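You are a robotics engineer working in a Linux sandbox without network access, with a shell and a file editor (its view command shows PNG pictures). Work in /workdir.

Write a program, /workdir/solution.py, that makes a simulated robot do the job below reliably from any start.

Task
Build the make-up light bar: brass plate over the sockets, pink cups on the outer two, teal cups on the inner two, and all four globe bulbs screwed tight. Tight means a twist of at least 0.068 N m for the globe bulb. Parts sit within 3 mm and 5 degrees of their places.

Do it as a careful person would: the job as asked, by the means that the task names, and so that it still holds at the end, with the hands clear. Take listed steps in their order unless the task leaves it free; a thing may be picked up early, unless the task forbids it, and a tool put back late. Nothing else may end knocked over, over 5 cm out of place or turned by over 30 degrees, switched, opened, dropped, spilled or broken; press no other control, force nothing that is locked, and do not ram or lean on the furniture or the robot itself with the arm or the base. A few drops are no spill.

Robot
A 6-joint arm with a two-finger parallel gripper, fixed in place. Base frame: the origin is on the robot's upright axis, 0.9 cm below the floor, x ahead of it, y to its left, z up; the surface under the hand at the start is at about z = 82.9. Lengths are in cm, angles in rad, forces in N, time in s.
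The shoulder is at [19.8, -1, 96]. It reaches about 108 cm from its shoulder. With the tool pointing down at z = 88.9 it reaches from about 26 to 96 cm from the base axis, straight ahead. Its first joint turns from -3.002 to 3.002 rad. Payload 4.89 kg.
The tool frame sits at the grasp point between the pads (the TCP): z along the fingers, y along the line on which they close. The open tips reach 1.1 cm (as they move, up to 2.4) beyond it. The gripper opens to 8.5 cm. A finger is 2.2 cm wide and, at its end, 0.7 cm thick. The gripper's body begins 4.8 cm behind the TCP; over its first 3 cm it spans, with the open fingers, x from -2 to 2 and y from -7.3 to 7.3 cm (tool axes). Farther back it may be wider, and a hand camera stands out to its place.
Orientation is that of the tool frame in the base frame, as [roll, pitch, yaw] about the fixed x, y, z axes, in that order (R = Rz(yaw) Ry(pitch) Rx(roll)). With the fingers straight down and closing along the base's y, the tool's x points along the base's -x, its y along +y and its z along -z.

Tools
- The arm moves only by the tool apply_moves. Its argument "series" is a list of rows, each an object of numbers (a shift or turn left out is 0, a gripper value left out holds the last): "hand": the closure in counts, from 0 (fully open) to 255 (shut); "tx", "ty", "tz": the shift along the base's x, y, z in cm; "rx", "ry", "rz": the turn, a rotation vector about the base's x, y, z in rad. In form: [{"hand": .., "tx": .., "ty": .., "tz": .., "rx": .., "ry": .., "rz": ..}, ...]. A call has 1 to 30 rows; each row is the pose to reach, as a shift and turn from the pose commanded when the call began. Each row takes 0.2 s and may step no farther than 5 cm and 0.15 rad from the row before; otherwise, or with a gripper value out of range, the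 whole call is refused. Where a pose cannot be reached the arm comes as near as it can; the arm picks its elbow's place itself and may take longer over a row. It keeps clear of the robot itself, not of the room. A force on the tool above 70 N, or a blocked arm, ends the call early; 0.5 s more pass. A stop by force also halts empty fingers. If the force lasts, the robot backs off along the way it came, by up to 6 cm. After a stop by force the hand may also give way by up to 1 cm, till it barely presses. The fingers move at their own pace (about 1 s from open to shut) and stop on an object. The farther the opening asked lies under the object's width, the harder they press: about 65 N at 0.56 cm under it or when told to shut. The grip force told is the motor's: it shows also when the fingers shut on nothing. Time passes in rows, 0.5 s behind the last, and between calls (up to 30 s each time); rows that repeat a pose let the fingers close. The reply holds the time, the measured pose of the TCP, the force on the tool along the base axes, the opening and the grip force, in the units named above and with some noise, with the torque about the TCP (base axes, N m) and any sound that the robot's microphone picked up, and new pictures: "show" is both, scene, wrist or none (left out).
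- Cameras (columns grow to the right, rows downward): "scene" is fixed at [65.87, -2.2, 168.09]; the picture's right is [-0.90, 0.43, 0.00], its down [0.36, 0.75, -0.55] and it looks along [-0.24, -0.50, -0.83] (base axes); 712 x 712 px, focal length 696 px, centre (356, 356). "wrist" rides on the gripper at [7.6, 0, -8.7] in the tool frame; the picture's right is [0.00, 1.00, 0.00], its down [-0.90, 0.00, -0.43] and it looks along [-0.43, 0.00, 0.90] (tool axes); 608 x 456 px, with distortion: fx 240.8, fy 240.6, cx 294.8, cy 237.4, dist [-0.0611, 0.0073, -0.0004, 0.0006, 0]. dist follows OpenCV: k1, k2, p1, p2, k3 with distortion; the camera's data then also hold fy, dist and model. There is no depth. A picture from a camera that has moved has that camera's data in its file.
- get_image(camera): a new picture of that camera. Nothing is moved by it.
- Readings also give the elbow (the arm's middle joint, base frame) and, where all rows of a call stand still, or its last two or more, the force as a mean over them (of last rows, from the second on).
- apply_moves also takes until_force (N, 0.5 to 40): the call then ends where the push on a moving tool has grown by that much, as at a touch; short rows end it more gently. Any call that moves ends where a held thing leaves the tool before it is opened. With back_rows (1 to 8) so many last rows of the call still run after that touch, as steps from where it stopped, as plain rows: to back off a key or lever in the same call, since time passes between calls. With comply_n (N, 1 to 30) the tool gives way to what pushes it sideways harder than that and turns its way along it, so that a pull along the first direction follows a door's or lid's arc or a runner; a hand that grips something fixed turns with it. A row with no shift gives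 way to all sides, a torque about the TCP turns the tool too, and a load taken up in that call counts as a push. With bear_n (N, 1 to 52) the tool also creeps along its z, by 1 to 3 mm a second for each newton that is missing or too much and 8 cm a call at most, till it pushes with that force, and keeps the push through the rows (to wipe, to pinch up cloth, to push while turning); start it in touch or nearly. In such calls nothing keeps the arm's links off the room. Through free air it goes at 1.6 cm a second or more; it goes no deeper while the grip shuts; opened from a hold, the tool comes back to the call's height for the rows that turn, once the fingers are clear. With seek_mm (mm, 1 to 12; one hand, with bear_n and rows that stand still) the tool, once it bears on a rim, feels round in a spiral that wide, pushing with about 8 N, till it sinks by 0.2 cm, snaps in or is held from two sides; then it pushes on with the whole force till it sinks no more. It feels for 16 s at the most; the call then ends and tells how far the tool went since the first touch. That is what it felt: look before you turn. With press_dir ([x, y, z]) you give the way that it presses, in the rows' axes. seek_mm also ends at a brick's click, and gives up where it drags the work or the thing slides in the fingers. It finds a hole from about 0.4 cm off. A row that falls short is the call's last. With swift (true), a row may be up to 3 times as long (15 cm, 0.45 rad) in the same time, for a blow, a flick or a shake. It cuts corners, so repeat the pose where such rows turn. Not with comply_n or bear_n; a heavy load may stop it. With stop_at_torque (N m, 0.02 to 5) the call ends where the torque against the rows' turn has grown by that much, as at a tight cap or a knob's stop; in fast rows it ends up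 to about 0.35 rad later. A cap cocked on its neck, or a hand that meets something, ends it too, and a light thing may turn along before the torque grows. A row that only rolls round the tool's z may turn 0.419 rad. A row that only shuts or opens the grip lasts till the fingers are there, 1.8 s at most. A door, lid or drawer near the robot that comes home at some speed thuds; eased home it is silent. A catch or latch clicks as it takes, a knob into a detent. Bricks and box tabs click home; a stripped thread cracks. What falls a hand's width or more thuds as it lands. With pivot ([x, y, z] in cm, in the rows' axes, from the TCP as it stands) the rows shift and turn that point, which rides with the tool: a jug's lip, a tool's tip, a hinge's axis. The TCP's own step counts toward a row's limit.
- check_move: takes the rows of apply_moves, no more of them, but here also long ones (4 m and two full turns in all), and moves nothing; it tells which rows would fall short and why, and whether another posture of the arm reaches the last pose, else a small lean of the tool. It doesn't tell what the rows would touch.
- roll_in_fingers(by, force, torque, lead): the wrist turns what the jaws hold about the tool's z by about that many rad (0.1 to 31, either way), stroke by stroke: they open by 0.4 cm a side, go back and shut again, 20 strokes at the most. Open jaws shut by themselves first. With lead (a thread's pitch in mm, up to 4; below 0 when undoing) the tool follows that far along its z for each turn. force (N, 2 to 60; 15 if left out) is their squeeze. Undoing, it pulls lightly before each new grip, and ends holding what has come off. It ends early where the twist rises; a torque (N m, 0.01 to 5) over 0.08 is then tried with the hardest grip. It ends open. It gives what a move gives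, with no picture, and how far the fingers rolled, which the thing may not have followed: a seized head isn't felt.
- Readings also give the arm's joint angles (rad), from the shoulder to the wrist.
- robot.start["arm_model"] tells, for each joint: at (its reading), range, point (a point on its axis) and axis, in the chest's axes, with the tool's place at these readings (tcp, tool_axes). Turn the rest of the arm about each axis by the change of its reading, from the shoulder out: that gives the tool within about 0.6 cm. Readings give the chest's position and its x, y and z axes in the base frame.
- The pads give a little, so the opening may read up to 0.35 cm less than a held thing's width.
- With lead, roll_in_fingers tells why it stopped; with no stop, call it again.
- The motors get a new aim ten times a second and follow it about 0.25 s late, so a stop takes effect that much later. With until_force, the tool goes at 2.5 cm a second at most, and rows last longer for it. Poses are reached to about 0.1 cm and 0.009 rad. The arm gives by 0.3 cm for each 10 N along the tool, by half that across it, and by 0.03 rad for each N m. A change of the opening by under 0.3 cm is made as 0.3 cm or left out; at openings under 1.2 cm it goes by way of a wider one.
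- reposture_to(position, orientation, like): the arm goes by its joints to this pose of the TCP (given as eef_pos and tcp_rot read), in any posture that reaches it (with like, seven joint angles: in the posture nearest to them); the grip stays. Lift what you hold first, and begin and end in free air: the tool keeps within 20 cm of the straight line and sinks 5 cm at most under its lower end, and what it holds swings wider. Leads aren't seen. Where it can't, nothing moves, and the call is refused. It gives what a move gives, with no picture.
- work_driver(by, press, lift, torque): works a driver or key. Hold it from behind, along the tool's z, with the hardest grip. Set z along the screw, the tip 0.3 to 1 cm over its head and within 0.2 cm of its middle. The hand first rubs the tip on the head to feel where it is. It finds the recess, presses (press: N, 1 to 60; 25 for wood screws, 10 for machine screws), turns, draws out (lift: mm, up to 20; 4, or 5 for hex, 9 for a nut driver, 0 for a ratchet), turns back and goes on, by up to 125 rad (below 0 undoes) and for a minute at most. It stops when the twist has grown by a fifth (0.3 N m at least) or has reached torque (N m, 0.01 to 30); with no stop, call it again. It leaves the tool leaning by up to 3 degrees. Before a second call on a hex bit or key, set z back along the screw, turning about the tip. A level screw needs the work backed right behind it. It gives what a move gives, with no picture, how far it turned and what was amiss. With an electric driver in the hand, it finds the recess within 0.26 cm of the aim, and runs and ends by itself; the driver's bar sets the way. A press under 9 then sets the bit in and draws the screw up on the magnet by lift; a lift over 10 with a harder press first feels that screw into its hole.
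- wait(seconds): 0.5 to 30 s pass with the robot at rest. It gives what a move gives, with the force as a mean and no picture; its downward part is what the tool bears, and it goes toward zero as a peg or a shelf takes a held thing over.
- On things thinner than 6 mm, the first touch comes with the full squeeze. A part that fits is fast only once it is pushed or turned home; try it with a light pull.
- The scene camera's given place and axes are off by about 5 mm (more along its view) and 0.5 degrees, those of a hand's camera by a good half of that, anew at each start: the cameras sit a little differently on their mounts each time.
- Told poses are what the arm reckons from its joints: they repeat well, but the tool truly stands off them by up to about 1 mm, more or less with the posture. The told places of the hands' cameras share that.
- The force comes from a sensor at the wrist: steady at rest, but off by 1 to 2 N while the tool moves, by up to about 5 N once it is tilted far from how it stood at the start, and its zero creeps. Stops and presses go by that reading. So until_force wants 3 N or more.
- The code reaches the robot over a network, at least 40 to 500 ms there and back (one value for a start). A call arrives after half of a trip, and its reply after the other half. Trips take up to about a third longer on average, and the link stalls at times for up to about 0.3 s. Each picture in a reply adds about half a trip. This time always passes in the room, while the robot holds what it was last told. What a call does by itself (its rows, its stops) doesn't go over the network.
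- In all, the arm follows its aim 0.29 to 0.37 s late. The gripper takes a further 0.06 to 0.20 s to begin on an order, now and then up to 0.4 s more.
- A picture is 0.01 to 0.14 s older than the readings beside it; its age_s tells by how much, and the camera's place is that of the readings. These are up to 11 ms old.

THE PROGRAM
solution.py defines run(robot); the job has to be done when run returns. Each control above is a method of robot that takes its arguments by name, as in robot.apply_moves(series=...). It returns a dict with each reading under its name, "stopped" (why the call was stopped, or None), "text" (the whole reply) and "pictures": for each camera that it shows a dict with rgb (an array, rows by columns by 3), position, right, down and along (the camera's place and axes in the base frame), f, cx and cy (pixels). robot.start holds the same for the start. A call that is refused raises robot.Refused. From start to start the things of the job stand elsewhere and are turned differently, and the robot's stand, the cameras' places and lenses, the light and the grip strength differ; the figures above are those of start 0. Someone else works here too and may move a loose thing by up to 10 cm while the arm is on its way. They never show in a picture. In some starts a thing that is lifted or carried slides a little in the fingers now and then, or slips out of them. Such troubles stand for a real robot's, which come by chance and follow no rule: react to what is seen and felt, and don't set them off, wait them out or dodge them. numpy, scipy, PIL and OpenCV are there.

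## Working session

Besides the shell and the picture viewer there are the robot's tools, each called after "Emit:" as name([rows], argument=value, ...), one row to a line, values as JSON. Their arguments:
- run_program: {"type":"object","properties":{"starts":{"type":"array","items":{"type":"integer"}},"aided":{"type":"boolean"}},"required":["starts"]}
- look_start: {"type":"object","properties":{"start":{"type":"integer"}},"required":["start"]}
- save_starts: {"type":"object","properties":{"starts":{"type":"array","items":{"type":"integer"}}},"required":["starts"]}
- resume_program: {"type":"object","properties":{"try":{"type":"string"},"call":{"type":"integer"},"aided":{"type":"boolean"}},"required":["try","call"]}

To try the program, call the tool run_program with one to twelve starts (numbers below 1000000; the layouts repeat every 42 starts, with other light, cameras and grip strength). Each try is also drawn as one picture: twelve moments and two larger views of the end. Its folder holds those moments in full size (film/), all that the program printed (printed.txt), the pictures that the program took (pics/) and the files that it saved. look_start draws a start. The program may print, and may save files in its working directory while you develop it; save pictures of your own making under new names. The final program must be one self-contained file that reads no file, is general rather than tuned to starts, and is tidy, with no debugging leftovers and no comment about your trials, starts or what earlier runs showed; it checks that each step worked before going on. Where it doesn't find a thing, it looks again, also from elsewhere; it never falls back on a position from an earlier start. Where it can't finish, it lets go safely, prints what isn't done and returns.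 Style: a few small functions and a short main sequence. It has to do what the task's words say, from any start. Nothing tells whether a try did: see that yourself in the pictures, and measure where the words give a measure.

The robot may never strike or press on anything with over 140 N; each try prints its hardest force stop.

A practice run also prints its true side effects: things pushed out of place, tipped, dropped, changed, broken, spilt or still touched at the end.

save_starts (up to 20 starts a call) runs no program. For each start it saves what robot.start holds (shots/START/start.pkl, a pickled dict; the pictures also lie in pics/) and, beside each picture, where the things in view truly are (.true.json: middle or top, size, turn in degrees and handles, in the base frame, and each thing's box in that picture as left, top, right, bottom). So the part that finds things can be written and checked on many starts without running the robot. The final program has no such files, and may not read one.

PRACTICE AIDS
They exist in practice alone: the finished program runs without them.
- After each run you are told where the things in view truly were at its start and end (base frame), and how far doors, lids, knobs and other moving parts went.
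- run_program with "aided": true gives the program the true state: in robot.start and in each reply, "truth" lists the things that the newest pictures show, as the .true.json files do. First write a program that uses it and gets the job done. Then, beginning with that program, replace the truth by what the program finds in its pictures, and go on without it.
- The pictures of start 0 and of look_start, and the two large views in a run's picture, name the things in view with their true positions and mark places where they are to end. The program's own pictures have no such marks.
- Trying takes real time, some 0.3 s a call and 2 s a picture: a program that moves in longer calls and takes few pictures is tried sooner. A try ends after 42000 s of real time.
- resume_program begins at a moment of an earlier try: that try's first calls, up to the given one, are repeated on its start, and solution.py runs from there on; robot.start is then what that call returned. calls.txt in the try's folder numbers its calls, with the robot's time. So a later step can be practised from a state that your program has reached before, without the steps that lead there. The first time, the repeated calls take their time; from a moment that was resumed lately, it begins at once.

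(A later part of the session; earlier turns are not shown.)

Emit:
run_program(starts=[1035,1036,1037,1038,1039,1040,1041,1042,1043,1044,1045,1046])

```text
start 1035: the program ran to its end; ended at 1034 s after 444 calls; force stops 0; side effects: none; picture: runs/052_start1035/film.png
truly, at the start (base frame, cm): brass cover plate middle [52.2, 39.4, 84.0], turned -82.0 degrees; fluted socket cup middle [29.3, 69.0, 83.1], turned 169.0 degrees; fluted socket cup middle [44.1, 71.6, 84.3], turned -82.0 degrees; fluted socket cup middle [57.2, 73.5, 84.3], turned -82.0 degrees; fluted socket cup middle [50.7, 72.6, 84.3], turned -82.0 degrees; globe bulb middle [60.0, 49.9, 87.6], turned -82.0 degrees; globe bulb middle [61.1, 42.0, 87.6], turned -82.0 degrees; globe bulb middle [62.3, 34.0, 87.6], turned -82.0 degrees; globe bulb middle [63.5, 26.1, 87.6], turned -82.0 degrees; curling wand switch middle [55.6, 9.8, 86.5], turned to -0.0 degrees (shut 0.0, open 50.0); curling wand middle [57.5, 0.0, 83.9], turned -82.0 degrees; rechargeable cell middle [66.0, 11.2, 82.9], turned -62.0 degrees; light bar base middle [43.3, 38.1, 85.6], turned -82.0 degrees; lavender oil bottle pump middle [69.5, -6.8, 97.7], slid to -0.0 (shut 0.0, open 1.4); nail lamp button middle [78.6, 39.0, 93.0], slid to -0.0 (shut 0.0, open 0.3); curling wand cord middle [80.5, 21.9, 87.0]
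truly, at the end (base frame, cm): brass cover plate middle [43.3, 38.1, 85.0], turned -82.0 degrees; fluted socket cup middle [45.1, 25.5, 86.8], turned 114.0 degrees; fluted socket cup middle [43.9, 33.9, 86.8], turned -126.0 degrees; fluted socket cup middle [42.7, 42.2, 86.8], turned -124.0 degrees; fluted socket cup middle [41.4, 50.7, 86.8], turned -122.0 degrees; globe bulb middle [41.4, 50.6, 90.1], turned -103.0 degrees; globe bulb middle [42.6, 42.2, 90.1], turned -103.0 degrees; globe bulb middle [43.9, 33.8, 90.1], turned -93.0 degrees; globe bulb middle [45.1, 25.4, 90.1], turned -83.0 degrees; light bar base middle [43.3, 38.0, 85.6], turned -82.0 degrees; light bar work board middle [50.8, 49.0, 83.8], turned -82.0 degrees; wax heat dial middle [63.0, 63.5, 86.1], turned to 0.0 degrees (shut 0.0, open 140.0); wax warmer middle [71.7, 64.8, 85.8], turned -82.0 degrees; nail lamp button middle [78.6, 39.0, 93.0], slid to -0.0 (shut 0.0, open 0.3); roller heater switch middle [63.6, 78.7, 84.9], turned to -0.0 degrees (shut 0.0, open 50.0); hair dryer middle [50.5, 85.9, 85.6], turned -82.0 degrees
truly, parts that move: curling wand switch turns from 0 (shut) to 50 (open) degrees: -0 at the start, -0 to -0 on the way, -0 at the end; lavender oil bottle pump slides from 0 (shut) to 14 (open) mm: -0 at the start, -0 to -0 on the way, -0 at the end; nail lamp button slides from 0 (shut) to 3 (open) mm: -0 at the start, -0 to -0 on the way, -0 at the end; wax heat dial turns from 0 (shut) to 140 (open) degrees: 0 at the start, 0 to 0 on the way, 0 at the end; roller drawer slides from 0 (shut) to 240 (open) mm: 32.1 at the start, 32.1 to 32.1 on the way, 32.1 at the end; roller heater switch turns from 0 (shut) to 50 (open) degrees: -0 at the start, -0 to -0 on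 the way, -0 at the end; hair dryer switch turns from 0 (shut) to 50 (open) degrees: -0 at the start, -0 to -0 on the way, -0 at the end; roller heater lid turns from 0 (shut) to 95 (open) degrees: -0 at the start, -0 to -0 on the way, -0 at the end
The light bar is built.

start 1036: the program ran to its end; ended at 1745 s after 983 calls; force stops 0; side effects: bar bulb1 broken; hot roller was pushed out of place; hair dryer was pushed out of place; picture: runs/052_start1036/film.png
truly, at the start (base frame, cm): brass cover plate middle [51.6, -37.1, 83.0], turned -134.0 degrees; fluted socket cup middle [65.8, -3.0, 83.0], turned -125.0 degrees; fluted socket cup middle [72.0, -11.0, 83.2], turned -134.0 degrees; fluted socket cup middle [81.5, -20.1, 83.2], turned -134.0 degrees; fluted socket cup middle [76.7, -15.5, 83.2], turned -134.0 degrees; globe bulb middle [64.6, -36.8, 86.6], turned -134.0 degrees; globe bulb middle [59.0, -42.6, 86.6], turned -134.0 degrees; globe bulb middle [53.5, -48.4, 86.6], turned -134.0 degrees; globe bulb middle [48.0, -54.2, 86.6], turned -134.0 degrees; curling wand switch middle [30.3, -58.0, 85.5], turned to -0.0 degrees (shut 0.0, open 50.0); curling wand middle [23.7, -65.5, 82.9], turned -134.0 degrees; lavender oil bottle pump middle [25.7, -79.2, 96.7], slid to -0.0 (shut 0.0, open 1.4); rose face cloth middle [-0.4, -61.6, 81.3], its own corners [[-1.8, -79.0, 81.3], [16.5, -63.6, 81.3], [1.1, -45.0, 81.3], [-17.2, -60.5, 81.3]], 100% lying open; lavender oil bottle middle [26.1, -79.6, 87.7], turned -134.0 degrees; rechargeable cell middle [37.8, -65.3, 81.9], turned -114.0 degrees; diffuser button middle [31.7, -82.9, 83.1], slid to -0.0 (shut 0.0, open 0.3)
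truly, at the end (base frame, cm): brass cover plate middle [66.2, -12.6, 85.9], turned 115.0 degrees; fluted socket cup middle [61.5, -0.8, 87.2], turned 115.0 degrees; fluted socket cup middle [65.1, -8.5, 87.5], turned 86.0 degrees; fluted socket cup middle [68.7, -16.2, 87.7], turned 86.0 degrees; fluted socket cup middle [72.2, -23.9, 87.9], turned 115.0 degrees; globe bulb middle [69.6, -15.8, 89.9], turned -124.0 degrees; globe bulb middle [66.0, -8.1, 89.7], turned 130.0 degrees; globe bulb middle [62.4, -0.3, 89.5], turned 144.0 degrees; light bar base middle [66.2, -12.8, 85.7], turned 115.0 degrees; light bar work board middle [66.7, -3.8, 82.7], turned -156.0 degrees; wax heat dial middle [77.2, -30.9, 85.0], turned to 0.0 degrees (shut 0.0, open 140.0); roller heater switch middle [89.5, -21.9, 83.8], turned to -0.0 degrees (shut 0.0, open 50.0); wax warmer middle [83.5, -36.9, 84.8], turned -134.0 degrees; wide middle drawer middle [56.2, -3.2, 70.7], slid to 0.0 (shut 0.0, open 24.0); roller heater lid middle [99.7, -21.3, 91.2], turned to -0.0 degrees (shut 0.0, open 95.0); roller heater middle [99.8, -21.4, 84.5], turned -134.0 degrees
truly, parts that move: curling wand switch turns from 0 (shut) to 50 (open) degrees: -0 at the start, -0 to -0 on the way, -0 at the end; lavender oil bottle pump slides from 0 (shut) to 14 (open) mm: -0 at the start, -0 to -0 on the way, -0 at the end; diffuser button slides from 0 (shut) to 3 (open) mm: -0 at the start, -0 to -0 on the way, -0 at the end; sprung minus contact slides from 0 (shut) to 4 (open) mm: -0 at the start, -0 to -0 on the way, -0 at the end; nail lamp button slides from 0 (shut) to 3 (open) mm: -0 at the start, -0 to -0 on the way, -0 at the end; wax heat dial turns from 0 (shut) to 140 (open) degrees: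 0 at the start, 0 to 0 on the way, 0 at the end; roller drawer slides from 0 (shut) to 240 (open) mm: 0 at the start, 0 to 0 on the way, 0 at the end; wide middle drawer slides from 0 (shut) to 240 (open) mm: 0 at the start, 0 to 0 on the way, 0 at the end
Trying again: something is in the way round the bulb.
Trying again: no bulb is to be seen.
Trying again: no bulb is to be seen.
Trying again: no bulb is to be seen.
Trying again: no bulb is to be seen.
Trying again: no bulb is to be seen.
Trying again: no bulb is to be seen.
Trying again: the hand did not get where it was sent.
Trying again: the bulb is not in the fingers.
Stopped: this step does not work out. Not done: the bulb in socket 4, tightening bulb 4.

start 1037: the program ran to its end; ended at 1107 s after 531 calls; force stops 0; side effects: none; picture: runs/052_start1037/film.png
truly, at the start (base frame, cm): brass cover plate middle [32.3, -60.0, 83.0], turned 177.0 degrees; fluted socket cup middle [72.8, -53.0, 82.1], turned 18.0 degrees; fluted socket cup middle [65.4, -58.4, 83.3], turned 177.0 degrees; fluted socket cup middle [64.7, -71.6, 83.3], turned 177.0 degrees; fluted socket cup middle [65.1, -65.0, 83.3], turned 177.0 degrees; globe bulb middle [41.0, -69.7, 86.6], turned 177.0 degrees; globe bulb middle [33.0, -69.3, 86.6], turned 177.0 degrees; globe bulb middle [25.0, -68.9, 86.6], turned 177.0 degrees; globe bulb middle [17.0, -68.5, 86.6], turned 177.0 degrees
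truly, at the end (base frame, cm): brass cover plate middle [32.9, -50.7, 84.0], turned 176.0 degrees; fluted socket cup middle [45.6, -51.6, 85.8], turned -23.0 degrees; fluted socket cup middle [28.5, -50.4, 85.8], turned 133.0 degrees; fluted socket cup middle [37.0, -51.0, 85.8], turned 146.0 degrees; fluted socket cup middle [20.1, -49.8, 85.8], turned 139.0 degrees; globe bulb middle [45.5, -51.5, 89.1], turned 153.0 degrees; globe bulb middle [37.0, -50.9, 89.1], turned 163.0 degrees; globe bulb middle [28.6, -50.3, 89.1], turned 173.0 degrees; globe bulb middle [20.1, -49.7, 89.1], turned 173.0 degrees; light bar base middle [32.8, -50.6, 84.6], turned 176.0 degrees; light bar work board middle [41.8, -60.3, 82.8], turned 176.0 degrees; wax heat dial middle [53.7, -75.4, 85.1], turned to 0.0 degrees (shut 0.0, open 140.0); wax warmer middle [53.3, -84.2, 84.8], turned 177.0 degrees; nail lamp button middle [26.6, -85.8, 92.0], slid to -0.0 (shut 0.0, open 0.3); roller heater switch middle [68.6, -78.9, 83.9], turned to -0.0 degrees (shut 0.0, open 50.0); hair dryer middle [78.2, -67.5, 84.7], turned 177.0 degrees
truly, parts that move: nail lamp button slides from 0 (shut) to 3 (open) mm: -0 at the start, -0 to -0 on the way, -0 at the end; wax heat dial turns from 0 (shut) to 140 (open) degrees: 0 at the start, 0 to 0 on the way, 0 at the end; curling wand switch turns from 0 (shut) to 50 (open) degrees: -0 at the start, -0 to -0 on the way, -0 at the end; roller heater switch turns from 0 (shut) to 50 (open) degrees: -0 at the start, -0 to -0 on the way, -0 at the end; hair dryer switch turns from 0 (shut) to 50 (open) degrees: -0 at the start, -0 to -0 on the way, -0 at the end; roller heater lid turns from 0 (shut) to 95 (open) degrees: -0 at the start, -0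 to -0 on the way, -0 at the end; cleaner start button slides from 0 (shut) to 3 (open) mm: -0 at the start, -0 to -0 on the way, -0 at the end; sprung minus contact slides from 0 (shut) to 4 (open) mm: -0 at the start, -0 to -0 on the way, -0 at the end
The light bar is built.

start 1038: the program ran to its end; ended at 913 s after 462 calls; force stops 0; side effects: none; picture: runs/052_start1038/film.png
truly, at the start (base frame, cm): brass cover plate middle [57.9, 18.0, 83.1], turned -55.0 degrees; fluted socket cup middle [24.8, 45.5, 82.1], turned -63.0 degrees; fluted socket cup middle [36.2, 43.0, 83.3], turned -55.0 degrees; fluted socket cup middle [46.9, 50.6, 83.3], turned -55.0 degrees; fluted socket cup middle [41.6, 46.8, 83.3], turned -55.0 degrees; globe bulb middle [60.1, 30.8, 86.7], turned -55.0 degrees; globe bulb middle [64.8, 24.3, 86.7], turned -55.0 degrees; globe bulb middle [69.4, 17.8, 86.7], turned -55.0 degrees; globe bulb middle [74.0, 11.2, 86.7], turned -55.0 degrees; wax heat dial middle [56.7, 44.3, 85.1], turned to 0.0 degrees (shut 0.0, open 140.0); roller heater switch middle [50.3, 58.1, 83.9], turned to -0.0 degrees (shut 0.0, open 50.0); wax warmer middle [63.9, 49.4, 84.9], turned -55.0 degrees; roller heater lid middle [51.6, 68.3, 91.3], turned to -0.0 degrees (shut 0.0, open 95.0); hair dryer middle [35.4, 58.6, 84.7], turned -55.0 degrees; wax warmer plug middle [72.0, 62.5, 107.1], turned -55.0 degrees; hair dryer switch middle [34.9, 62.3, 85.9], turned to -0.0 degrees (shut 0.0, open 50.0)
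truly, at the end (base frame, cm): brass cover plate middle [50.7, 12.8, 84.1], turned -55.0 degrees; fluted socket cup middle [43.3, 23.2, 85.8], turned -85.0 degrees; fluted socket cup middle [53.1, 9.3, 85.8], turned -61.0 degrees; fluted socket cup middle [48.2, 16.2, 85.8], turned -64.0 degrees; fluted socket cup middle [58.0, 2.3, 85.8], turned -64.0 degrees; globe bulb middle [43.3, 23.2, 89.1], turned -39.0 degrees; globe bulb middle [48.2, 16.2, 89.1], turned -30.0 degrees; globe bulb middle [53.1, 9.3, 89.1], turned -20.0 degrees; globe bulb middle [57.9, 2.3, 89.1], turned -20.0 degrees; light bar base middle [50.6, 12.8, 84.6], turned -55.0 degrees; light bar work board middle [52.3, 25.9, 82.8], turned -55.0 degrees; wax heat dial middle [56.7, 44.3, 85.1], turned to 0.0 degrees (shut 0.0, open 140.0); wax warmer middle [63.9, 49.4, 84.9], turned -55.0 degrees; nail lamp button middle [81.6, 29.5, 92.0], slid to -0.0 (shut 0.0, open 0.3); roller heater switch middle [50.3, 58.1, 83.9], turned to -0.0 degrees (shut 0.0, open 50.0); hair dryer middle [35.4, 58.6, 84.7], turned -55.0 degrees
truly, parts that move: wax heat dial turns from 0 (shut) to 140 (open) degrees: 0 at the start, 0 to 0 on the way, 0 at the end; roller heater switch turns from 0 (shut) to 50 (open) degrees: -0 at the start, -0 to -0 on the way, -0 at the end; roller heater lid turns from 0 (shut) to 95 (open) degrees: -0 at the start, -0 to -0 on the way, -0 at the end; hair dryer switch turns from 0 (shut) to 50 (open) degrees: -0 at the start, -0 to -0 on the way, -0 at the end; nail lamp button slides from 0 (shut) to 3 (open) mm: -0 at the start, -0 to -0 on the way, -0 at the end; curling wand switch turns from 0 (shut) to 50 (open) degrees: -0 at the start, -0 to -0 on the way, -0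 at the end; roller drawer slides from 0 (shut) to 240 (open) mm: 38.1 at the start, 38.1 to 38.1 on the way, 38.1 at the end; cleaner start button slides from 0 (shut) to 3 (open) mm: -0 at the start, -0 to -0 on the way, -0 at the end
Trying again: the pink cup is not in the fingers.
The light bar is built.

start 1039: the program ran to its end; ended at 848 s after 433 calls; force stops 0; side effects: none; picture: runs/052_start1039/film.png
truly, at the start (base frame, cm): brass cover plate middle [63.9, 13.0, 84.3], turned -99.0 degrees; fluted socket cup middle [58.6, 50.9, 84.6], turned -153.0 degrees; fluted socket cup middle [65.9, 46.1, 84.6], turned -99.0 degrees; fluted socket cup middle [78.9, 44.1, 84.6], turned -99.0 degrees; fluted socket cup middle [72.4, 45.1, 84.6], turned -99.0 degrees; globe bulb middle [74.5, 20.7, 87.9], turned -99.0 degrees; globe bulb middle [73.2, 12.8, 87.9], turned -99.0 degrees; globe bulb middle [71.9, 4.9, 87.9], turned -99.0 degrees; globe bulb middle [70.7, -3.0, 87.9], turned -99.0 degrees; curling wand switch middle [58.3, -16.2, 86.8], turned to -0.0 degrees (shut 0.0, open 50.0); curling wand middle [57.2, -26.2, 84.2], turned -99.0 degrees; lavender oil bottle pump middle [66.6, -36.3, 98.1], slid to -0.0 (shut 0.0, open 1.4); rechargeable cell middle [68.6, -18.0, 83.2], turned -79.0 degrees; light bar base middle [55.1, 14.5, 85.9], turned -99.0 degrees; lavender oil bottle middle [67.2, -36.4, 89.0], turned -99.0 degrees; sprung minus contact middle [80.8, -20.8, 84.8], slid to -0.0 (shut 0.0, open 0.4)
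truly, at the end (base frame, cm): brass cover plate middle [55.0, 14.4, 85.3], turned -99.0 degrees; fluted socket cup middle [57.0, 27.1, 87.1], turned 167.0 degrees; fluted socket cup middle [54.4, 10.2, 87.1], turned -138.0 degrees; fluted socket cup middle [55.7, 18.7, 87.1], turned -135.0 degrees; fluted socket cup middle [53.0, 1.8, 87.1], turned -130.0 degrees; globe bulb middle [57.0, 27.0, 90.4], turned -118.0 degrees; globe bulb middle [55.7, 18.6, 90.4], turned -108.0 degrees; globe bulb middle [54.3, 10.2, 90.4], turned -98.0 degrees; globe bulb middle [53.0, 1.8, 90.4], turned -99.0 degrees; light bar base middle [55.0, 14.4, 85.9], turned -99.0 degrees; light bar work board middle [65.5, 22.6, 84.1], turned -99.0 degrees; wax heat dial middle [81.5, 32.7, 86.4], turned to 0.0 degrees (shut 0.0, open 140.0); wax warmer middle [90.2, 31.3, 86.1], turned -99.0 degrees; nail lamp button middle [88.9, 4.7, 93.3], slid to -0.0 (shut 0.0, open 0.3); roller heater switch middle [86.6, 47.1, 85.2], turned to -0.0 degrees (shut 0.0, open 50.0); hair dryer middle [76.2, 57.9, 86.0], turned -99.0 degrees
truly, parts that move: curling wand switch turns from 0 (shut) to 50 (open) degrees: -0 at the start, -0 to -0 on the way, -0 at the end; lavender oil bottle pump slides from 0 (shut) to 14 (open) mm: -0 at the start, -0 to -0 on the way, -0 at the end; sprung minus contact slides from 0 (shut) to 4 (open) mm: -0 at the start, -0 to -0 on the way, -0 at the end; nail lamp button slides from 0 (shut) to 3 (open) mm: -0 at the start, -0 to -0 on the way, -0 at the end; wax heat dial turns from 0 (shut) to 140 (open) degrees: 0 at the start, 0 to 0 on the way, 0 at the end; hair dryer switch turns from 0 (shut) to 50 (open) degrees: -0 at the start, -0 to -0 on the way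, -0 at the end; roller heater switch turns from 0 (shut) to 50 (open) degrees: -0 at the start, -0 to -0 on the way, -0 at the end; roller heater lid turns from 0 (shut) to 95 (open) degrees: -0 at the start, -0 to -0 on the way, -0 at the end
The light bar is built.

start 1040: the program ran to its end; ended at 792 s after 433 calls; force stops 0; side effects: none; picture: runs/052_start1040/film.png
truly, at the start (base frame, cm): brass cover plate middle [60.7, 23.3, 83.2], turned -89.0 degrees; fluted socket cup middle [42.3, 55.3, 82.2], turned -8.0 degrees; fluted socket cup middle [56.9, 56.2, 83.4], turned -89.0 degrees; fluted socket cup middle [70.1, 56.4, 83.4], turned -89.0 degrees; fluted socket cup middle [63.5, 56.3, 83.4], turned -89.0 degrees; globe bulb middle [69.7, 32.6, 86.8], turned -89.0 degrees; globe bulb middle [69.9, 24.6, 86.8], turned -89.0 degrees; globe bulb middle [70.0, 16.6, 86.8], turned -89.0 degrees; globe bulb middle [70.1, 8.6, 86.8], turned -89.0 degrees; curling wand switch middle [60.1, -6.5, 85.7], turned to -0.0 degrees (shut 0.0, open 50.0); curling wand middle [60.8, -16.5, 83.1], turned -89.0 degrees; lavender oil bottle pump middle [71.8, -24.9, 96.9], slid to -0.0 (shut 0.0, open 1.4); rechargeable cell middle [70.7, -6.5, 82.1], turned -69.0 degrees; lavender oil bottle middle [72.4, -24.9, 87.9], turned -89.0 degrees; light bar base middle [51.7, 23.1, 84.7], turned -89.0 degrees; rose face cloth middle [40.9, -30.7, 81.5], its own corners [[52.1, -44.0, 81.5], [54.3, -20.2, 81.5], [30.3, -17.8, 81.5], [28.1, -41.6, 81.5]], 100% lying open
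truly, at the end (base frame, cm): brass cover plate middle [51.6, 23.1, 84.2], turned -89.0 degrees; fluted socket cup middle [51.8, 10.4, 85.9], turned -45.0 degrees; fluted socket cup middle [51.7, 18.8, 85.9], turned -128.0 degrees; fluted socket cup middle [51.5, 27.3, 85.9], turned -111.0 degrees; fluted socket cup middle [51.5, 35.8, 85.9], turned -123.0 degrees; globe bulb middle [51.4, 35.8, 89.2], turned -108.0 degrees; globe bulb middle [51.5, 27.3, 89.2], turned -99.0 degrees; globe bulb middle [51.7, 18.8, 89.2], turned -88.0 degrees; globe bulb middle [51.8, 10.3, 89.2], turned -88.0 degrees; light bar base middle [51.6, 23.1, 84.7], turned -89.0 degrees; light bar work board middle [60.5, 33.0, 82.9], turned -89.0 degrees; wax heat dial middle [74.6, 45.7, 85.2], turned to 0.0 degrees (shut 0.0, open 140.0); wax warmer middle [83.4, 45.8, 85.0], turned -89.0 degrees; nail lamp button middle [86.7, 19.4, 92.1], slid to -0.0 (shut 0.0, open 0.3); roller heater switch middle [77.1, 60.7, 84.0], turned to -0.0 degrees (shut 0.0, open 50.0); hair dryer middle [65.0, 69.5, 84.8], turned -89.0 degrees
truly, parts that move: curling wand switch turns from 0 (shut) to 50 (open) degrees: -0 at the start, -0 to -0 on the way, -0 at the end; lavender oil bottle pump slides from 0 (shut) to 14 (open) mm: -0 at the start, -0 to -0 on the way, -0 at the end; nail lamp button slides from 0 (shut) to 3 (open) mm: -0 at the start, -0 to -0 on the way, -0 at the end; wax heat dial turns from 0 (shut) to 140 (open) degrees: 0 at the start, 0 to 0 on the way, 0 at the end; hair dryer switch turns from 0 (shut) to 50 (open) degrees: -0 at the start, -0 to -0 on the way, -0 at the end; roller heater switch turns from 0 (shut) to 50 (open) degrees: -0 at the start, -0 to -0 on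 the way, -0 at the end; roller heater lid turns from 0 (shut) to 95 (open) degrees: -0 at the start, -0 to -0 on the way, -0 at the end; sprung minus contact slides from 0 (shut) to 4 (open) mm: -0 at the start, -0 to -0 on the way, -0 at the end
The light bar is built.

start 1041: the program ran to its end; ended at 980 s after 439 calls; force stops 0; side effects: none; picture: runs/052_start1041/film.png
truly, at the start (base frame, cm): brass cover plate middle [51.0, 35.7, 83.4], turned -76.0 degrees; fluted socket cup middle [28.7, 67.3, 83.1], turned 31.0 degrees; fluted socket cup middle [39.8, 66.9, 83.6], turned -76.0 degrees; fluted socket cup middle [52.6, 70.1, 83.6], turned -76.0 degrees; fluted socket cup middle [46.2, 68.5, 83.6], turned -76.0 degrees; globe bulb middle [57.7, 46.9, 87.0], turned -76.0 degrees; globe bulb middle [59.7, 39.1, 87.0], turned -76.0 degrees; globe bulb middle [61.6, 31.3, 87.0], turned -76.0 degrees; globe bulb middle [63.5, 23.6, 87.0], turned -76.0 degrees; light bar base middle [42.3, 33.5, 84.9], turned -76.0 degrees; light bar work board middle [48.7, 45.1, 83.1], turned -76.0 degrees; wax heat dial middle [59.4, 60.7, 85.4], turned to 0.0 degrees (shut 0.0, open 140.0)
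truly, at the end (base frame, cm): brass cover plate middle [42.4, 33.7, 84.4], turned -76.0 degrees; fluted socket cup middle [39.2, 46.0, 86.1], turned -3.0 degrees; fluted socket cup middle [43.4, 29.6, 86.1], turned -114.0 degrees; fluted socket cup middle [41.3, 37.8, 86.1], turned -112.0 degrees; fluted socket cup middle [45.4, 21.3, 86.1], turned -114.0 degrees; globe bulb middle [39.2, 46.0, 89.4], turned -92.0 degrees; globe bulb middle [41.3, 37.7, 89.4], turned -82.0 degrees; globe bulb middle [43.4, 29.5, 89.4], turned -82.0 degrees; globe bulb middle [45.4, 21.3, 89.4], turned -72.0 degrees; light bar base middle [42.3, 33.6, 84.9], turned -76.0 degrees; light bar work board middle [48.7, 45.2, 83.1], turned -76.0 degrees; wax heat dial middle [59.4, 60.7, 85.4], turned to 0.0 degrees (shut 0.0, open 140.0); wax warmer middle [68.0, 62.8, 85.2], turned -76.0 degrees; nail lamp button middle [77.3, 37.8, 92.3], slid to -0.0 (shut 0.0, open 0.3); roller heater switch middle [58.5, 75.9, 84.2], turned to -0.0 degrees (shut 0.0, open 50.0); hair dryer middle [44.7, 81.7, 85.0], turned -76.0 degrees
truly, parts that move: wax heat dial turns from 0 (shut) to 140 (open) degrees: 0 at the start, 0 to 0 on the way, 0 at the end; curling wand switch turns from 0 (shut) to 50 (open) degrees: -0 at the start, -0 to -0 on the way, -0 at the end; nail lamp button slides from 0 (shut) to 3 (open) mm: -0 at the start, -0 to -0 on the way, -0 at the end; hair dryer switch turns from 0 (shut) to 50 (open) degrees: -0 at the start, -0 to -0 on the way, -0 at the end; roller heater switch turns from 0 (shut) to 50 (open) degrees: -0 at the start, -0 to -0 on the way, -0 at the end; roller heater lid turns from 0 (shut) to 95 (open) degrees: -0 at the start, -0 to -0 on the way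, -0 at the end; sprung minus contact slides from 0 (shut) to 4 (open) mm: -0 at the start, -0 to -0 on the way, -0 at the end
The light bar is built.

start 1042: the program ran to its end; ended at 866 s after 438 calls; force stops 0; side effects: none; picture: runs/052_start1042/film.png
truly, at the start (base frame, cm): brass cover plate middle [44.2, -60.1, 83.8], turned -172.0 degrees; fluted socket cup middle [73.6, -36.8, 82.8], turned -51.0 degrees; fluted socket cup middle [76.4, -52.3, 84.0], turned -172.0 degrees; fluted socket cup middle [78.2, -65.4, 84.0], turned -172.0 degrees; fluted socket cup middle [77.3, -58.8, 84.0], turned -172.0 degrees; globe bulb middle [54.6, -67.9, 87.4], turned -172.0 degrees; globe bulb middle [46.7, -69.0, 87.4], turned -172.0 degrees; globe bulb middle [38.7, -70.1, 87.4], turned -172.0 degrees; globe bulb middle [30.8, -71.2, 87.4], turned -172.0 degrees
truly, at the end (base frame, cm): brass cover plate middle [43.0, -51.3, 84.8], turned -172.0 degrees; fluted socket cup middle [30.3, -53.1, 86.5], turned -94.0 degrees; fluted socket cup middle [38.7, -51.9, 86.5], turned 153.0 degrees; fluted socket cup middle [47.1, -50.7, 86.5], turned 152.0 degrees; fluted socket cup middle [55.6, -49.5, 86.5], turned 155.0 degrees; globe bulb middle [55.6, -49.4, 89.8], turned 166.0 degrees; globe bulb middle [47.2, -50.6, 89.8], turned 176.0 degrees; globe bulb middle [38.7, -51.8, 89.8], turned 176.0 degrees; globe bulb middle [30.3, -53.0, 89.8], turned -174.0 degrees; light bar base middle [42.9, -51.2, 85.3], turned -172.0 degrees; light bar work board middle [53.8, -58.8, 83.5], turned -172.0 degrees; wax heat dial middle [68.1, -71.1, 85.8], turned to 0.0 degrees (shut 0.0, open 140.0); wax warmer middle [69.4, -79.8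, 85.6], turned -172.0 degrees; nail lamp button middle [43.5, -86.4, 92.7], slid to -0.0 (shut 0.0, open 0.3); roller heater switch middle [83.4, -71.8, 84.7], turned to -0.0 degrees (shut 0.0, open 50.0); hair dryer middle [90.7, -58.7, 85.4], turned -172.0 degrees
truly, parts that move: nail lamp button slides from 0 (shut) to 3 (open) mm: -0 at the start, -0 to -0 on the way, -0 at the end; wax heat dial turns from 0 (shut) to 140 (open) degrees: 0 at the start, 0 to 0 on the way, 0 at the end; curling wand switch turns from 0 (shut) to 50 (open) degrees: -0 at the start, -0 to -0 on the way, -0 at the end; roller heater switch turns from 0 (shut) to 50 (open) degrees: -0 at the start, -0 to -0 on the way, -0 at the end; hair dryer switch turns from 0 (shut) to 50 (open) degrees: -0 at the start, -0 to -0 on the way, -0 at the end; roller heater lid turns from 0 (shut) to 95 (open) degrees: -0 at the start, -0 to -0 on the way, -0 at the end; sprung minus contact slides from 0 (shut) to 4 (open) mm: -0 at the start, -0 to -0 on the way, -0 at the end
The light bar is built.

start 1043: the program ran to its end; ended at 874 s after 436 calls; force stops 0; side effects: none; picture: runs/052_start1043/film.png
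truly, at the start (base frame, cm): brass cover plate middle [67.4, 14.4, 84.7], turned -102.0 degrees; fluted socket cup middle [56.6, 47.5, 83.8], turned -143.0 degrees; fluted socket cup middle [70.8, 47.4, 85.0], turned -102.0 degrees; fluted socket cup middle [83.7, 44.7, 85.0], turned -102.0 degrees; fluted socket cup middle [77.2, 46.1, 85.0], turned -102.0 degrees; globe bulb middle [78.2, 21.6, 88.3], turned -102.0 degrees; globe bulb middle [76.6, 13.7, 88.3], turned -102.0 degrees; globe bulb middle [75.0, 5.9, 88.3], turned -102.0 degrees; globe bulb middle [73.4, -1.9, 88.3], turned -102.0 degrees; curling wand switch middle [60.4, -14.6, 87.2], turned to -0.0 degrees (shut 0.0, open 50.0); rechargeable cell middle [70.7, -16.8, 83.6], turned -82.0 degrees; curling wand middle [58.9, -24.5, 84.6], turned -102.0 degrees; lavender oil bottle pump middle [67.8, -35.0, 98.5], slid to -0.0 (shut 0.0, open 1.4); light bar base middle [58.5, 16.2, 86.3], turned -102.0 degrees; curling wand cord middle [88.2, -12.3, 87.7]; nail lamp button middle [92.0, 5.0, 93.7], slid to -0.0 (shut 0.0, open 0.3)
truly, at the end (base frame, cm): brass cover plate middle [58.5, 16.2, 85.7], turned -102.0 degrees; fluted socket cup middle [56.0, 3.8, 87.5], turned 176.0 degrees; fluted socket cup middle [57.7, 12.1, 87.5], turned -145.0 degrees; fluted socket cup middle [59.4, 20.4, 87.5], turned -131.0 degrees; fluted socket cup middle [61.1, 28.8, 87.5], turned -134.0 degrees; globe bulb middle [61.1, 28.7, 90.8], turned -125.0 degrees; globe bulb middle [59.4, 20.4, 90.8], turned -113.0 degrees; globe bulb middle [57.7, 12.1, 90.8], turned -103.0 degrees; globe bulb middle [55.9, 3.7, 90.8], turned -103.0 degrees; light bar base middle [58.5, 16.2, 86.3], turned -102.0 degrees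; light bar work board middle [69.3, 23.9, 84.5], turned -102.0 degrees; wax heat dial middle [85.7, 33.3, 86.8], turned to 0.0 degrees (shut 0.0, open 140.0); wide middle drawer middle [53.3, 45.6, 72.4], slid to 0.0 (shut 0.0, open 24.0); wax warmer middle [94.4, 31.5, 86.5], turned -102.0 degrees; nail lamp button middle [92.0, 5.0, 93.7], slid to -0.0 (shut 0.0, open 0.3); roller heater switch middle [91.4, 47.4, 85.6], turned to -0.0 degrees (shut 0.0, open 50.0)
truly, parts that move: curling wand switch turns from 0 (shut) to 50 (open) degrees: -0 at the start, -0 to -0 on the way, -0 at the end; lavender oil bottle pump slides from 0 (shut) to 14 (open) mm: -0 at the start, -0 to -0 on the way, -0 at the end; nail lamp button slides from 0 (shut) to 3 (open) mm: -0 at the start, -0 to -0 on the way, -0 at the end; wax heat dial turns from 0 (shut) to 140 (open) degrees: 0 at the start, 0 to 0 on the way, 0 at the end; roller drawer slides from 0 (shut) to 240 (open) mm: 0 at the start, 0 to 0 on the way, 0 at the end; wide middle drawer slides from 0 (shut) to 240 (open) mm: 0 at the start, 0 to 0 on the way, 0 at the end; roller heater switch turns from 0 (shut) to 50 (open) degrees: -0 at the start, -0 to -0 on the way, -0 at the end; hair dryer switch turns from 0 (shut) to 50 (open) degrees: -0 at the start, -0 to -0 on the way, -0 at the end
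The light bar is built.

start 1044: the program ran to its end; ended at 826 s after 436 calls; force stops 0; side effects: none; picture: runs/052_start1044/film.png
truly, at the start (base frame, cm): brass cover plate middle [63.6, 13.2, 83.6], turned -100.0 degrees; fluted socket cup middle [57.3, 51.1, 83.5], turned 127.0 degrees; fluted socket cup middle [65.9, 46.3, 83.8], turned -100.0 degrees; fluted socket cup middle [78.9, 44.0, 83.8], turned -100.0 degrees; fluted socket cup middle [72.4, 45.2, 83.8], turned -100.0 degrees; globe bulb middle [74.2, 20.7, 87.2], turned -100.0 degrees; globe bulb middle [72.9, 12.8, 87.2], turned -100.0 degrees; globe bulb middle [71.5, 4.9, 87.2], turned -100.0 degrees; globe bulb middle [70.2, -3.0, 87.2], turned -100.0 degrees; light bar base middle [54.7, 14.7, 85.1], turned -100.0 degrees; light bar work board middle [65.2, 22.7, 83.3], turned -100.0 degrees; curling wand switch middle [57.6, -16.0, 86.1], turned to -0.0 degrees (shut 0.0, open 50.0); nail lamp button middle [88.5, 4.6, 92.5], slid to -0.0 (shut 0.0, open 0.3); wax heat dial middle [81.4, 32.7, 85.6], turned to 0.0 degrees (shut 0.0, open 140.0)
truly, at the end (base frame, cm): brass cover plate middle [54.7, 14.7, 84.6], turned -100.0 degrees; fluted socket cup middle [56.8, 27.2, 86.3], turned 139.0 degrees; fluted socket cup middle [54.0, 10.5, 86.3], turned -134.0 degrees; fluted socket cup middle [55.4, 18.8, 86.3], turned -132.0 degrees; fluted socket cup middle [52.5, 2.1, 86.3], turned -131.0 degrees; globe bulb middle [56.9, 27.2, 89.6], turned -124.0 degrees; globe bulb middle [55.5, 18.8, 89.6], turned -110.0 degrees; globe bulb middle [54.0, 10.5, 89.6], turned -99.0 degrees; globe bulb middle [52.5, 2.1, 89.6], turned -100.0 degrees; light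 bar base middle [54.7, 14.7, 85.1], turned -100.0 degrees; light bar work board middle [65.2, 22.7, 83.3], turned -100.0 degrees; wax heat dial middle [81.4, 32.7, 85.6], turned to 0.0 degrees (shut 0.0, open 140.0); wax warmer middle [90.0, 31.2, 85.4], turned -100.0 degrees; nail lamp button middle [88.5, 4.6, 92.5], slid to -0.0 (shut 0.0, open 0.3); roller heater switch middle [86.6, 47.0, 84.5], turned to -0.0 degrees (shut 0.0, open 50.0); hair dryer middle [76.3, 57.9, 85.2], turned -100.0 degrees
truly, parts that move: curling wand switch turns from 0 (shut) to 50 (open) degrees: -0 at the start, -0 to -0 on the way, -0 at the end; nail lamp button slides from 0 (shut) to 3 (open) mm: -0 at the start, -0 to -0 on the way, -0 at the end; wax heat dial turns from 0 (shut) to 140 (open) degrees: 0 at the start, 0 to 0 on the way, 0 at the end; hair dryer switch turns from 0 (shut) to 50 (open) degrees: -0 at the start, -0 to -0 on the way, -0 at the end; roller heater switch turns from 0 (shut) to 50 (open) degrees: -0 at the start, -0 to -0 on the way, -0 at the end; roller heater lid turns from 0 (shut) to 95 (open) degrees: -0 at the start, -0 to -0 on the way, -0 at the end; sprung minus contact slides from 0 (shut) to 4 (open) mm: -0 at the start, -0 to -0 on the way, -0 at the end
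The light bar is built.

start 1045: the program ran to its end; ended at 888 s after 465 calls; force stops 0; side effects: none; picture: runs/052_start1045/film.png
truly, at the start (base frame, cm): brass cover plate middle [53.1, 42.8, 84.2], turned -82.0 degrees; fluted socket cup middle [38.5, 74.0, 84.4], turned -82.0 degrees; fluted socket cup middle [45.0, 75.0, 84.4], turned -82.0 degrees; fluted socket cup middle [58.1, 76.9, 84.4], turned -82.0 degrees; fluted socket cup middle [51.6, 75.9, 84.4], turned -82.0 degrees; globe bulb middle [60.8, 53.2, 87.8], turned -82.0 degrees; globe bulb middle [62.0, 45.3, 87.8], turned -82.0 degrees; globe bulb middle [63.1, 37.4, 87.8], turned -82.0 degrees; globe bulb middle [64.3, 29.5, 87.8], turned -82.0 degrees; light bar base middle [44.2, 41.5, 85.7], turned -82.0 degrees; light bar work board middle [51.7, 52.4, 83.9], turned -82.0 degrees; curling wand switch middle [56.4, 13.2, 86.7], turned to -0.0 degrees (shut 0.0, open 50.0)
truly, at the end (base frame, cm): brass cover plate middle [44.2, 41.5, 85.2], turned -82.0 degrees; fluted socket cup middle [46.1, 28.9, 86.9], turned -127.0 degrees; fluted socket cup middle [44.9, 37.4, 86.9], turned -123.0 degrees; fluted socket cup middle [43.7, 45.8, 86.9], turned -121.0 degrees; fluted socket cup middle [42.4, 54.3, 86.9], turned -125.0 degrees; globe bulb middle [42.4, 54.2, 90.2], turned -103.0 degrees; globe bulb middle [43.6, 45.8, 90.2], turned -103.0 degrees; globe bulb middle [44.8, 37.4, 90.2], turned -94.0 degrees; globe bulb middle [46.0, 29.0, 90.2], turned -93.0 degrees; light bar base middle [44.2, 41.6, 85.7], turned -82.0 degrees; light bar work board middle [51.7, 52.4, 83.9], turned -82.0 degrees; wax heat dial middle [63.9, 66.8, 86.2], turned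 to 0.0 degrees (shut 0.0, open 140.0); wax warmer middle [72.6, 68.1, 86.0], turned -82.0 degrees; nail lamp button middle [79.4, 42.3, 93.1], slid to -0.0 (shut 0.0, open 0.3); roller heater switch middle [64.5, 82.0, 85.0], turned to -0.0 degrees (shut 0.0, open 50.0); hair dryer middle [51.4, 89.2, 85.8], turned -82.0 degrees
truly, parts that move: curling wand switch turns from 0 (shut) to 50 (open) degrees: -0 at the start, -0 to -0 on the way, -0 at the end; nail lamp button slides from 0 (shut) to 3 (open) mm: -0 at the start, -0 to -0 on the way, -0 at the end; wax heat dial turns from 0 (shut) to 140 (open) degrees: 0 at the start, 0 to 0 on the way, 0 at the end; roller drawer slides from 0 (shut) to 240 (open) mm: 0 at the start, 0 to 0 on the way, 0 at the end; roller heater switch turns from 0 (shut) to 50 (open) degrees: -0 at the start, -0 to -0 on the way, -0 at the end; hair dryer switch turns from 0 (shut) to 50 (open) degrees: -0 at the start, -0 to -0 on the way, -0 at the end; roller heater lid turns from 0 (shut) to 95 (open) degrees: -0 at the start, -0 to -0 on the way, -0 at the end; sprung minus contact slides from 0 (shut) to 4 (open) mm: -0 at the start, -0 to -0 on the way, -0 at the end
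Trying again: the brass plate is not in the fingers.
The light bar is built.

start 1046: the program ran to its end; ended at 821 s after 433 calls; force stops 0; side effects: none; picture: runs/052_start1046/film.png
truly, at the start (base frame, cm): brass cover plate middle [32.4, -65.1, 84.7], turned 173.0 degrees; fluted socket cup middle [75.2, -55.4, 83.7], turned 159.0 degrees; fluted socket cup middle [65.5, -66.0, 84.9], turned 173.0 degrees; fluted socket cup middle [63.9, -79.1, 84.9], turned 173.0 degrees; fluted socket cup middle [64.7, -72.5, 84.9], turned 173.0 degrees; globe bulb middle [40.3, -75.4, 88.3], turned 173.0 degrees; globe bulb middle [32.4, -74.4, 88.3], turned 173.0 degrees; globe bulb middle [24.5, -73.4, 88.3], turned 173.0 degrees; globe bulb middle [16.5, -72.4, 88.3], turned 173.0 degrees; light bar base middle [33.5, -56.2, 86.2], turned 173.0 degrees; curling wand switch middle [2.9, -60.4, 87.2], turned to -0.0 degrees (shut 0.0, open 50.0); light bar work board middle [42.0, -66.3, 84.4], turned 173.0 degrees; curling wand middle [-7.1, -59.6, 84.5], turned 173.0 degrees; rechargeable cell middle [1.5, -70.8, 83.5], turned -167.0 degrees; nail lamp button middle [24.8, -90.3, 93.6], slid to -0.0 (shut 0.0, open 0.3)
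truly, at the end (base frame, cm): brass cover plate middle [33.4, -56.1, 85.7], turned 173.0 degrees; fluted socket cup middle [46.1, -57.8, 87.4], turned 102.0 degrees; fluted socket cup middle [29.3, -55.6, 87.4], turned 136.0 degrees; fluted socket cup middle [37.7, -56.7, 87.4], turned 136.0 degrees; fluted socket cup middle [20.9, -54.5, 87.4], turned 133.0 degrees; globe bulb middle [46.1, -57.8, 90.7], turned 146.0 degrees; globe bulb middle [37.7, -56.7, 90.7], turned 156.0 degrees; globe bulb middle [29.3, -55.6, 90.7], turned 166.0 degrees; globe bulb middle [20.8, -54.5, 90.7], turned 165.0 degrees; light bar base middle [33.5, -56.1, 86.2], turned 173.0 degrees; light bar work board middle [42.0, -66.3, 84.4], turned 173.0 degrees; wax heat dial middle [52.6, -82.0, 86.7], turned to 0.0 degrees (shut 0.0, open 140.0); wax warmer middle [51.5, -90.7, 86.5], turned 173.0 degrees; wide middle drawer middle [62.8, -44.9, 72.4], slid to 3.76 (shut 0.0, open 24.0); nail lamp button middle [24.8, -90.3, 93.6], slid to -0.0 (shut 0.0, open 0.3); roller heater switch middle [67.1, -86.6, 85.5], turned to -0.0 degrees (shut 0.0, open 50.0)
truly, parts that move: curling wand switch turns from 0 (shut) to 50 (open) degrees: -0 at the start, -0 to -0 on the way, -0 at the end; nail lamp button slides from 0 (shut) to 3 (open) mm: -0 at the start, -0 to -0 on the way, -0 at the end; wax heat dial turns from 0 (shut) to 140 (open) degrees: 0 at the start, 0 to 0 on the way, 0 at the end; wide middle drawer slides from 0 (shut) to 240 (open) mm: 37.6 at the start, 37.6 to 37.6 on the way, 37.6 at the end; roller heater switch turns from 0 (shut) to 50 (open) degrees: -0 at the start, -0 to -0 on the way, -0 at the end; hair dryer switch turns from 0 (shut) to 50 (open) degrees: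 -0 at the start, -0 to -0 on the way, -0 at the end; roller heater lid turns from 0 (shut) to 95 (open) degrees: -0 at the start, -0 to -0 on the way, -0 at the end; sprung minus contact slides from 0 (shut) to 4 (open) mm: -0 at the start, -0 to -0 on the way, -0 at the end
The light bar is built.
```

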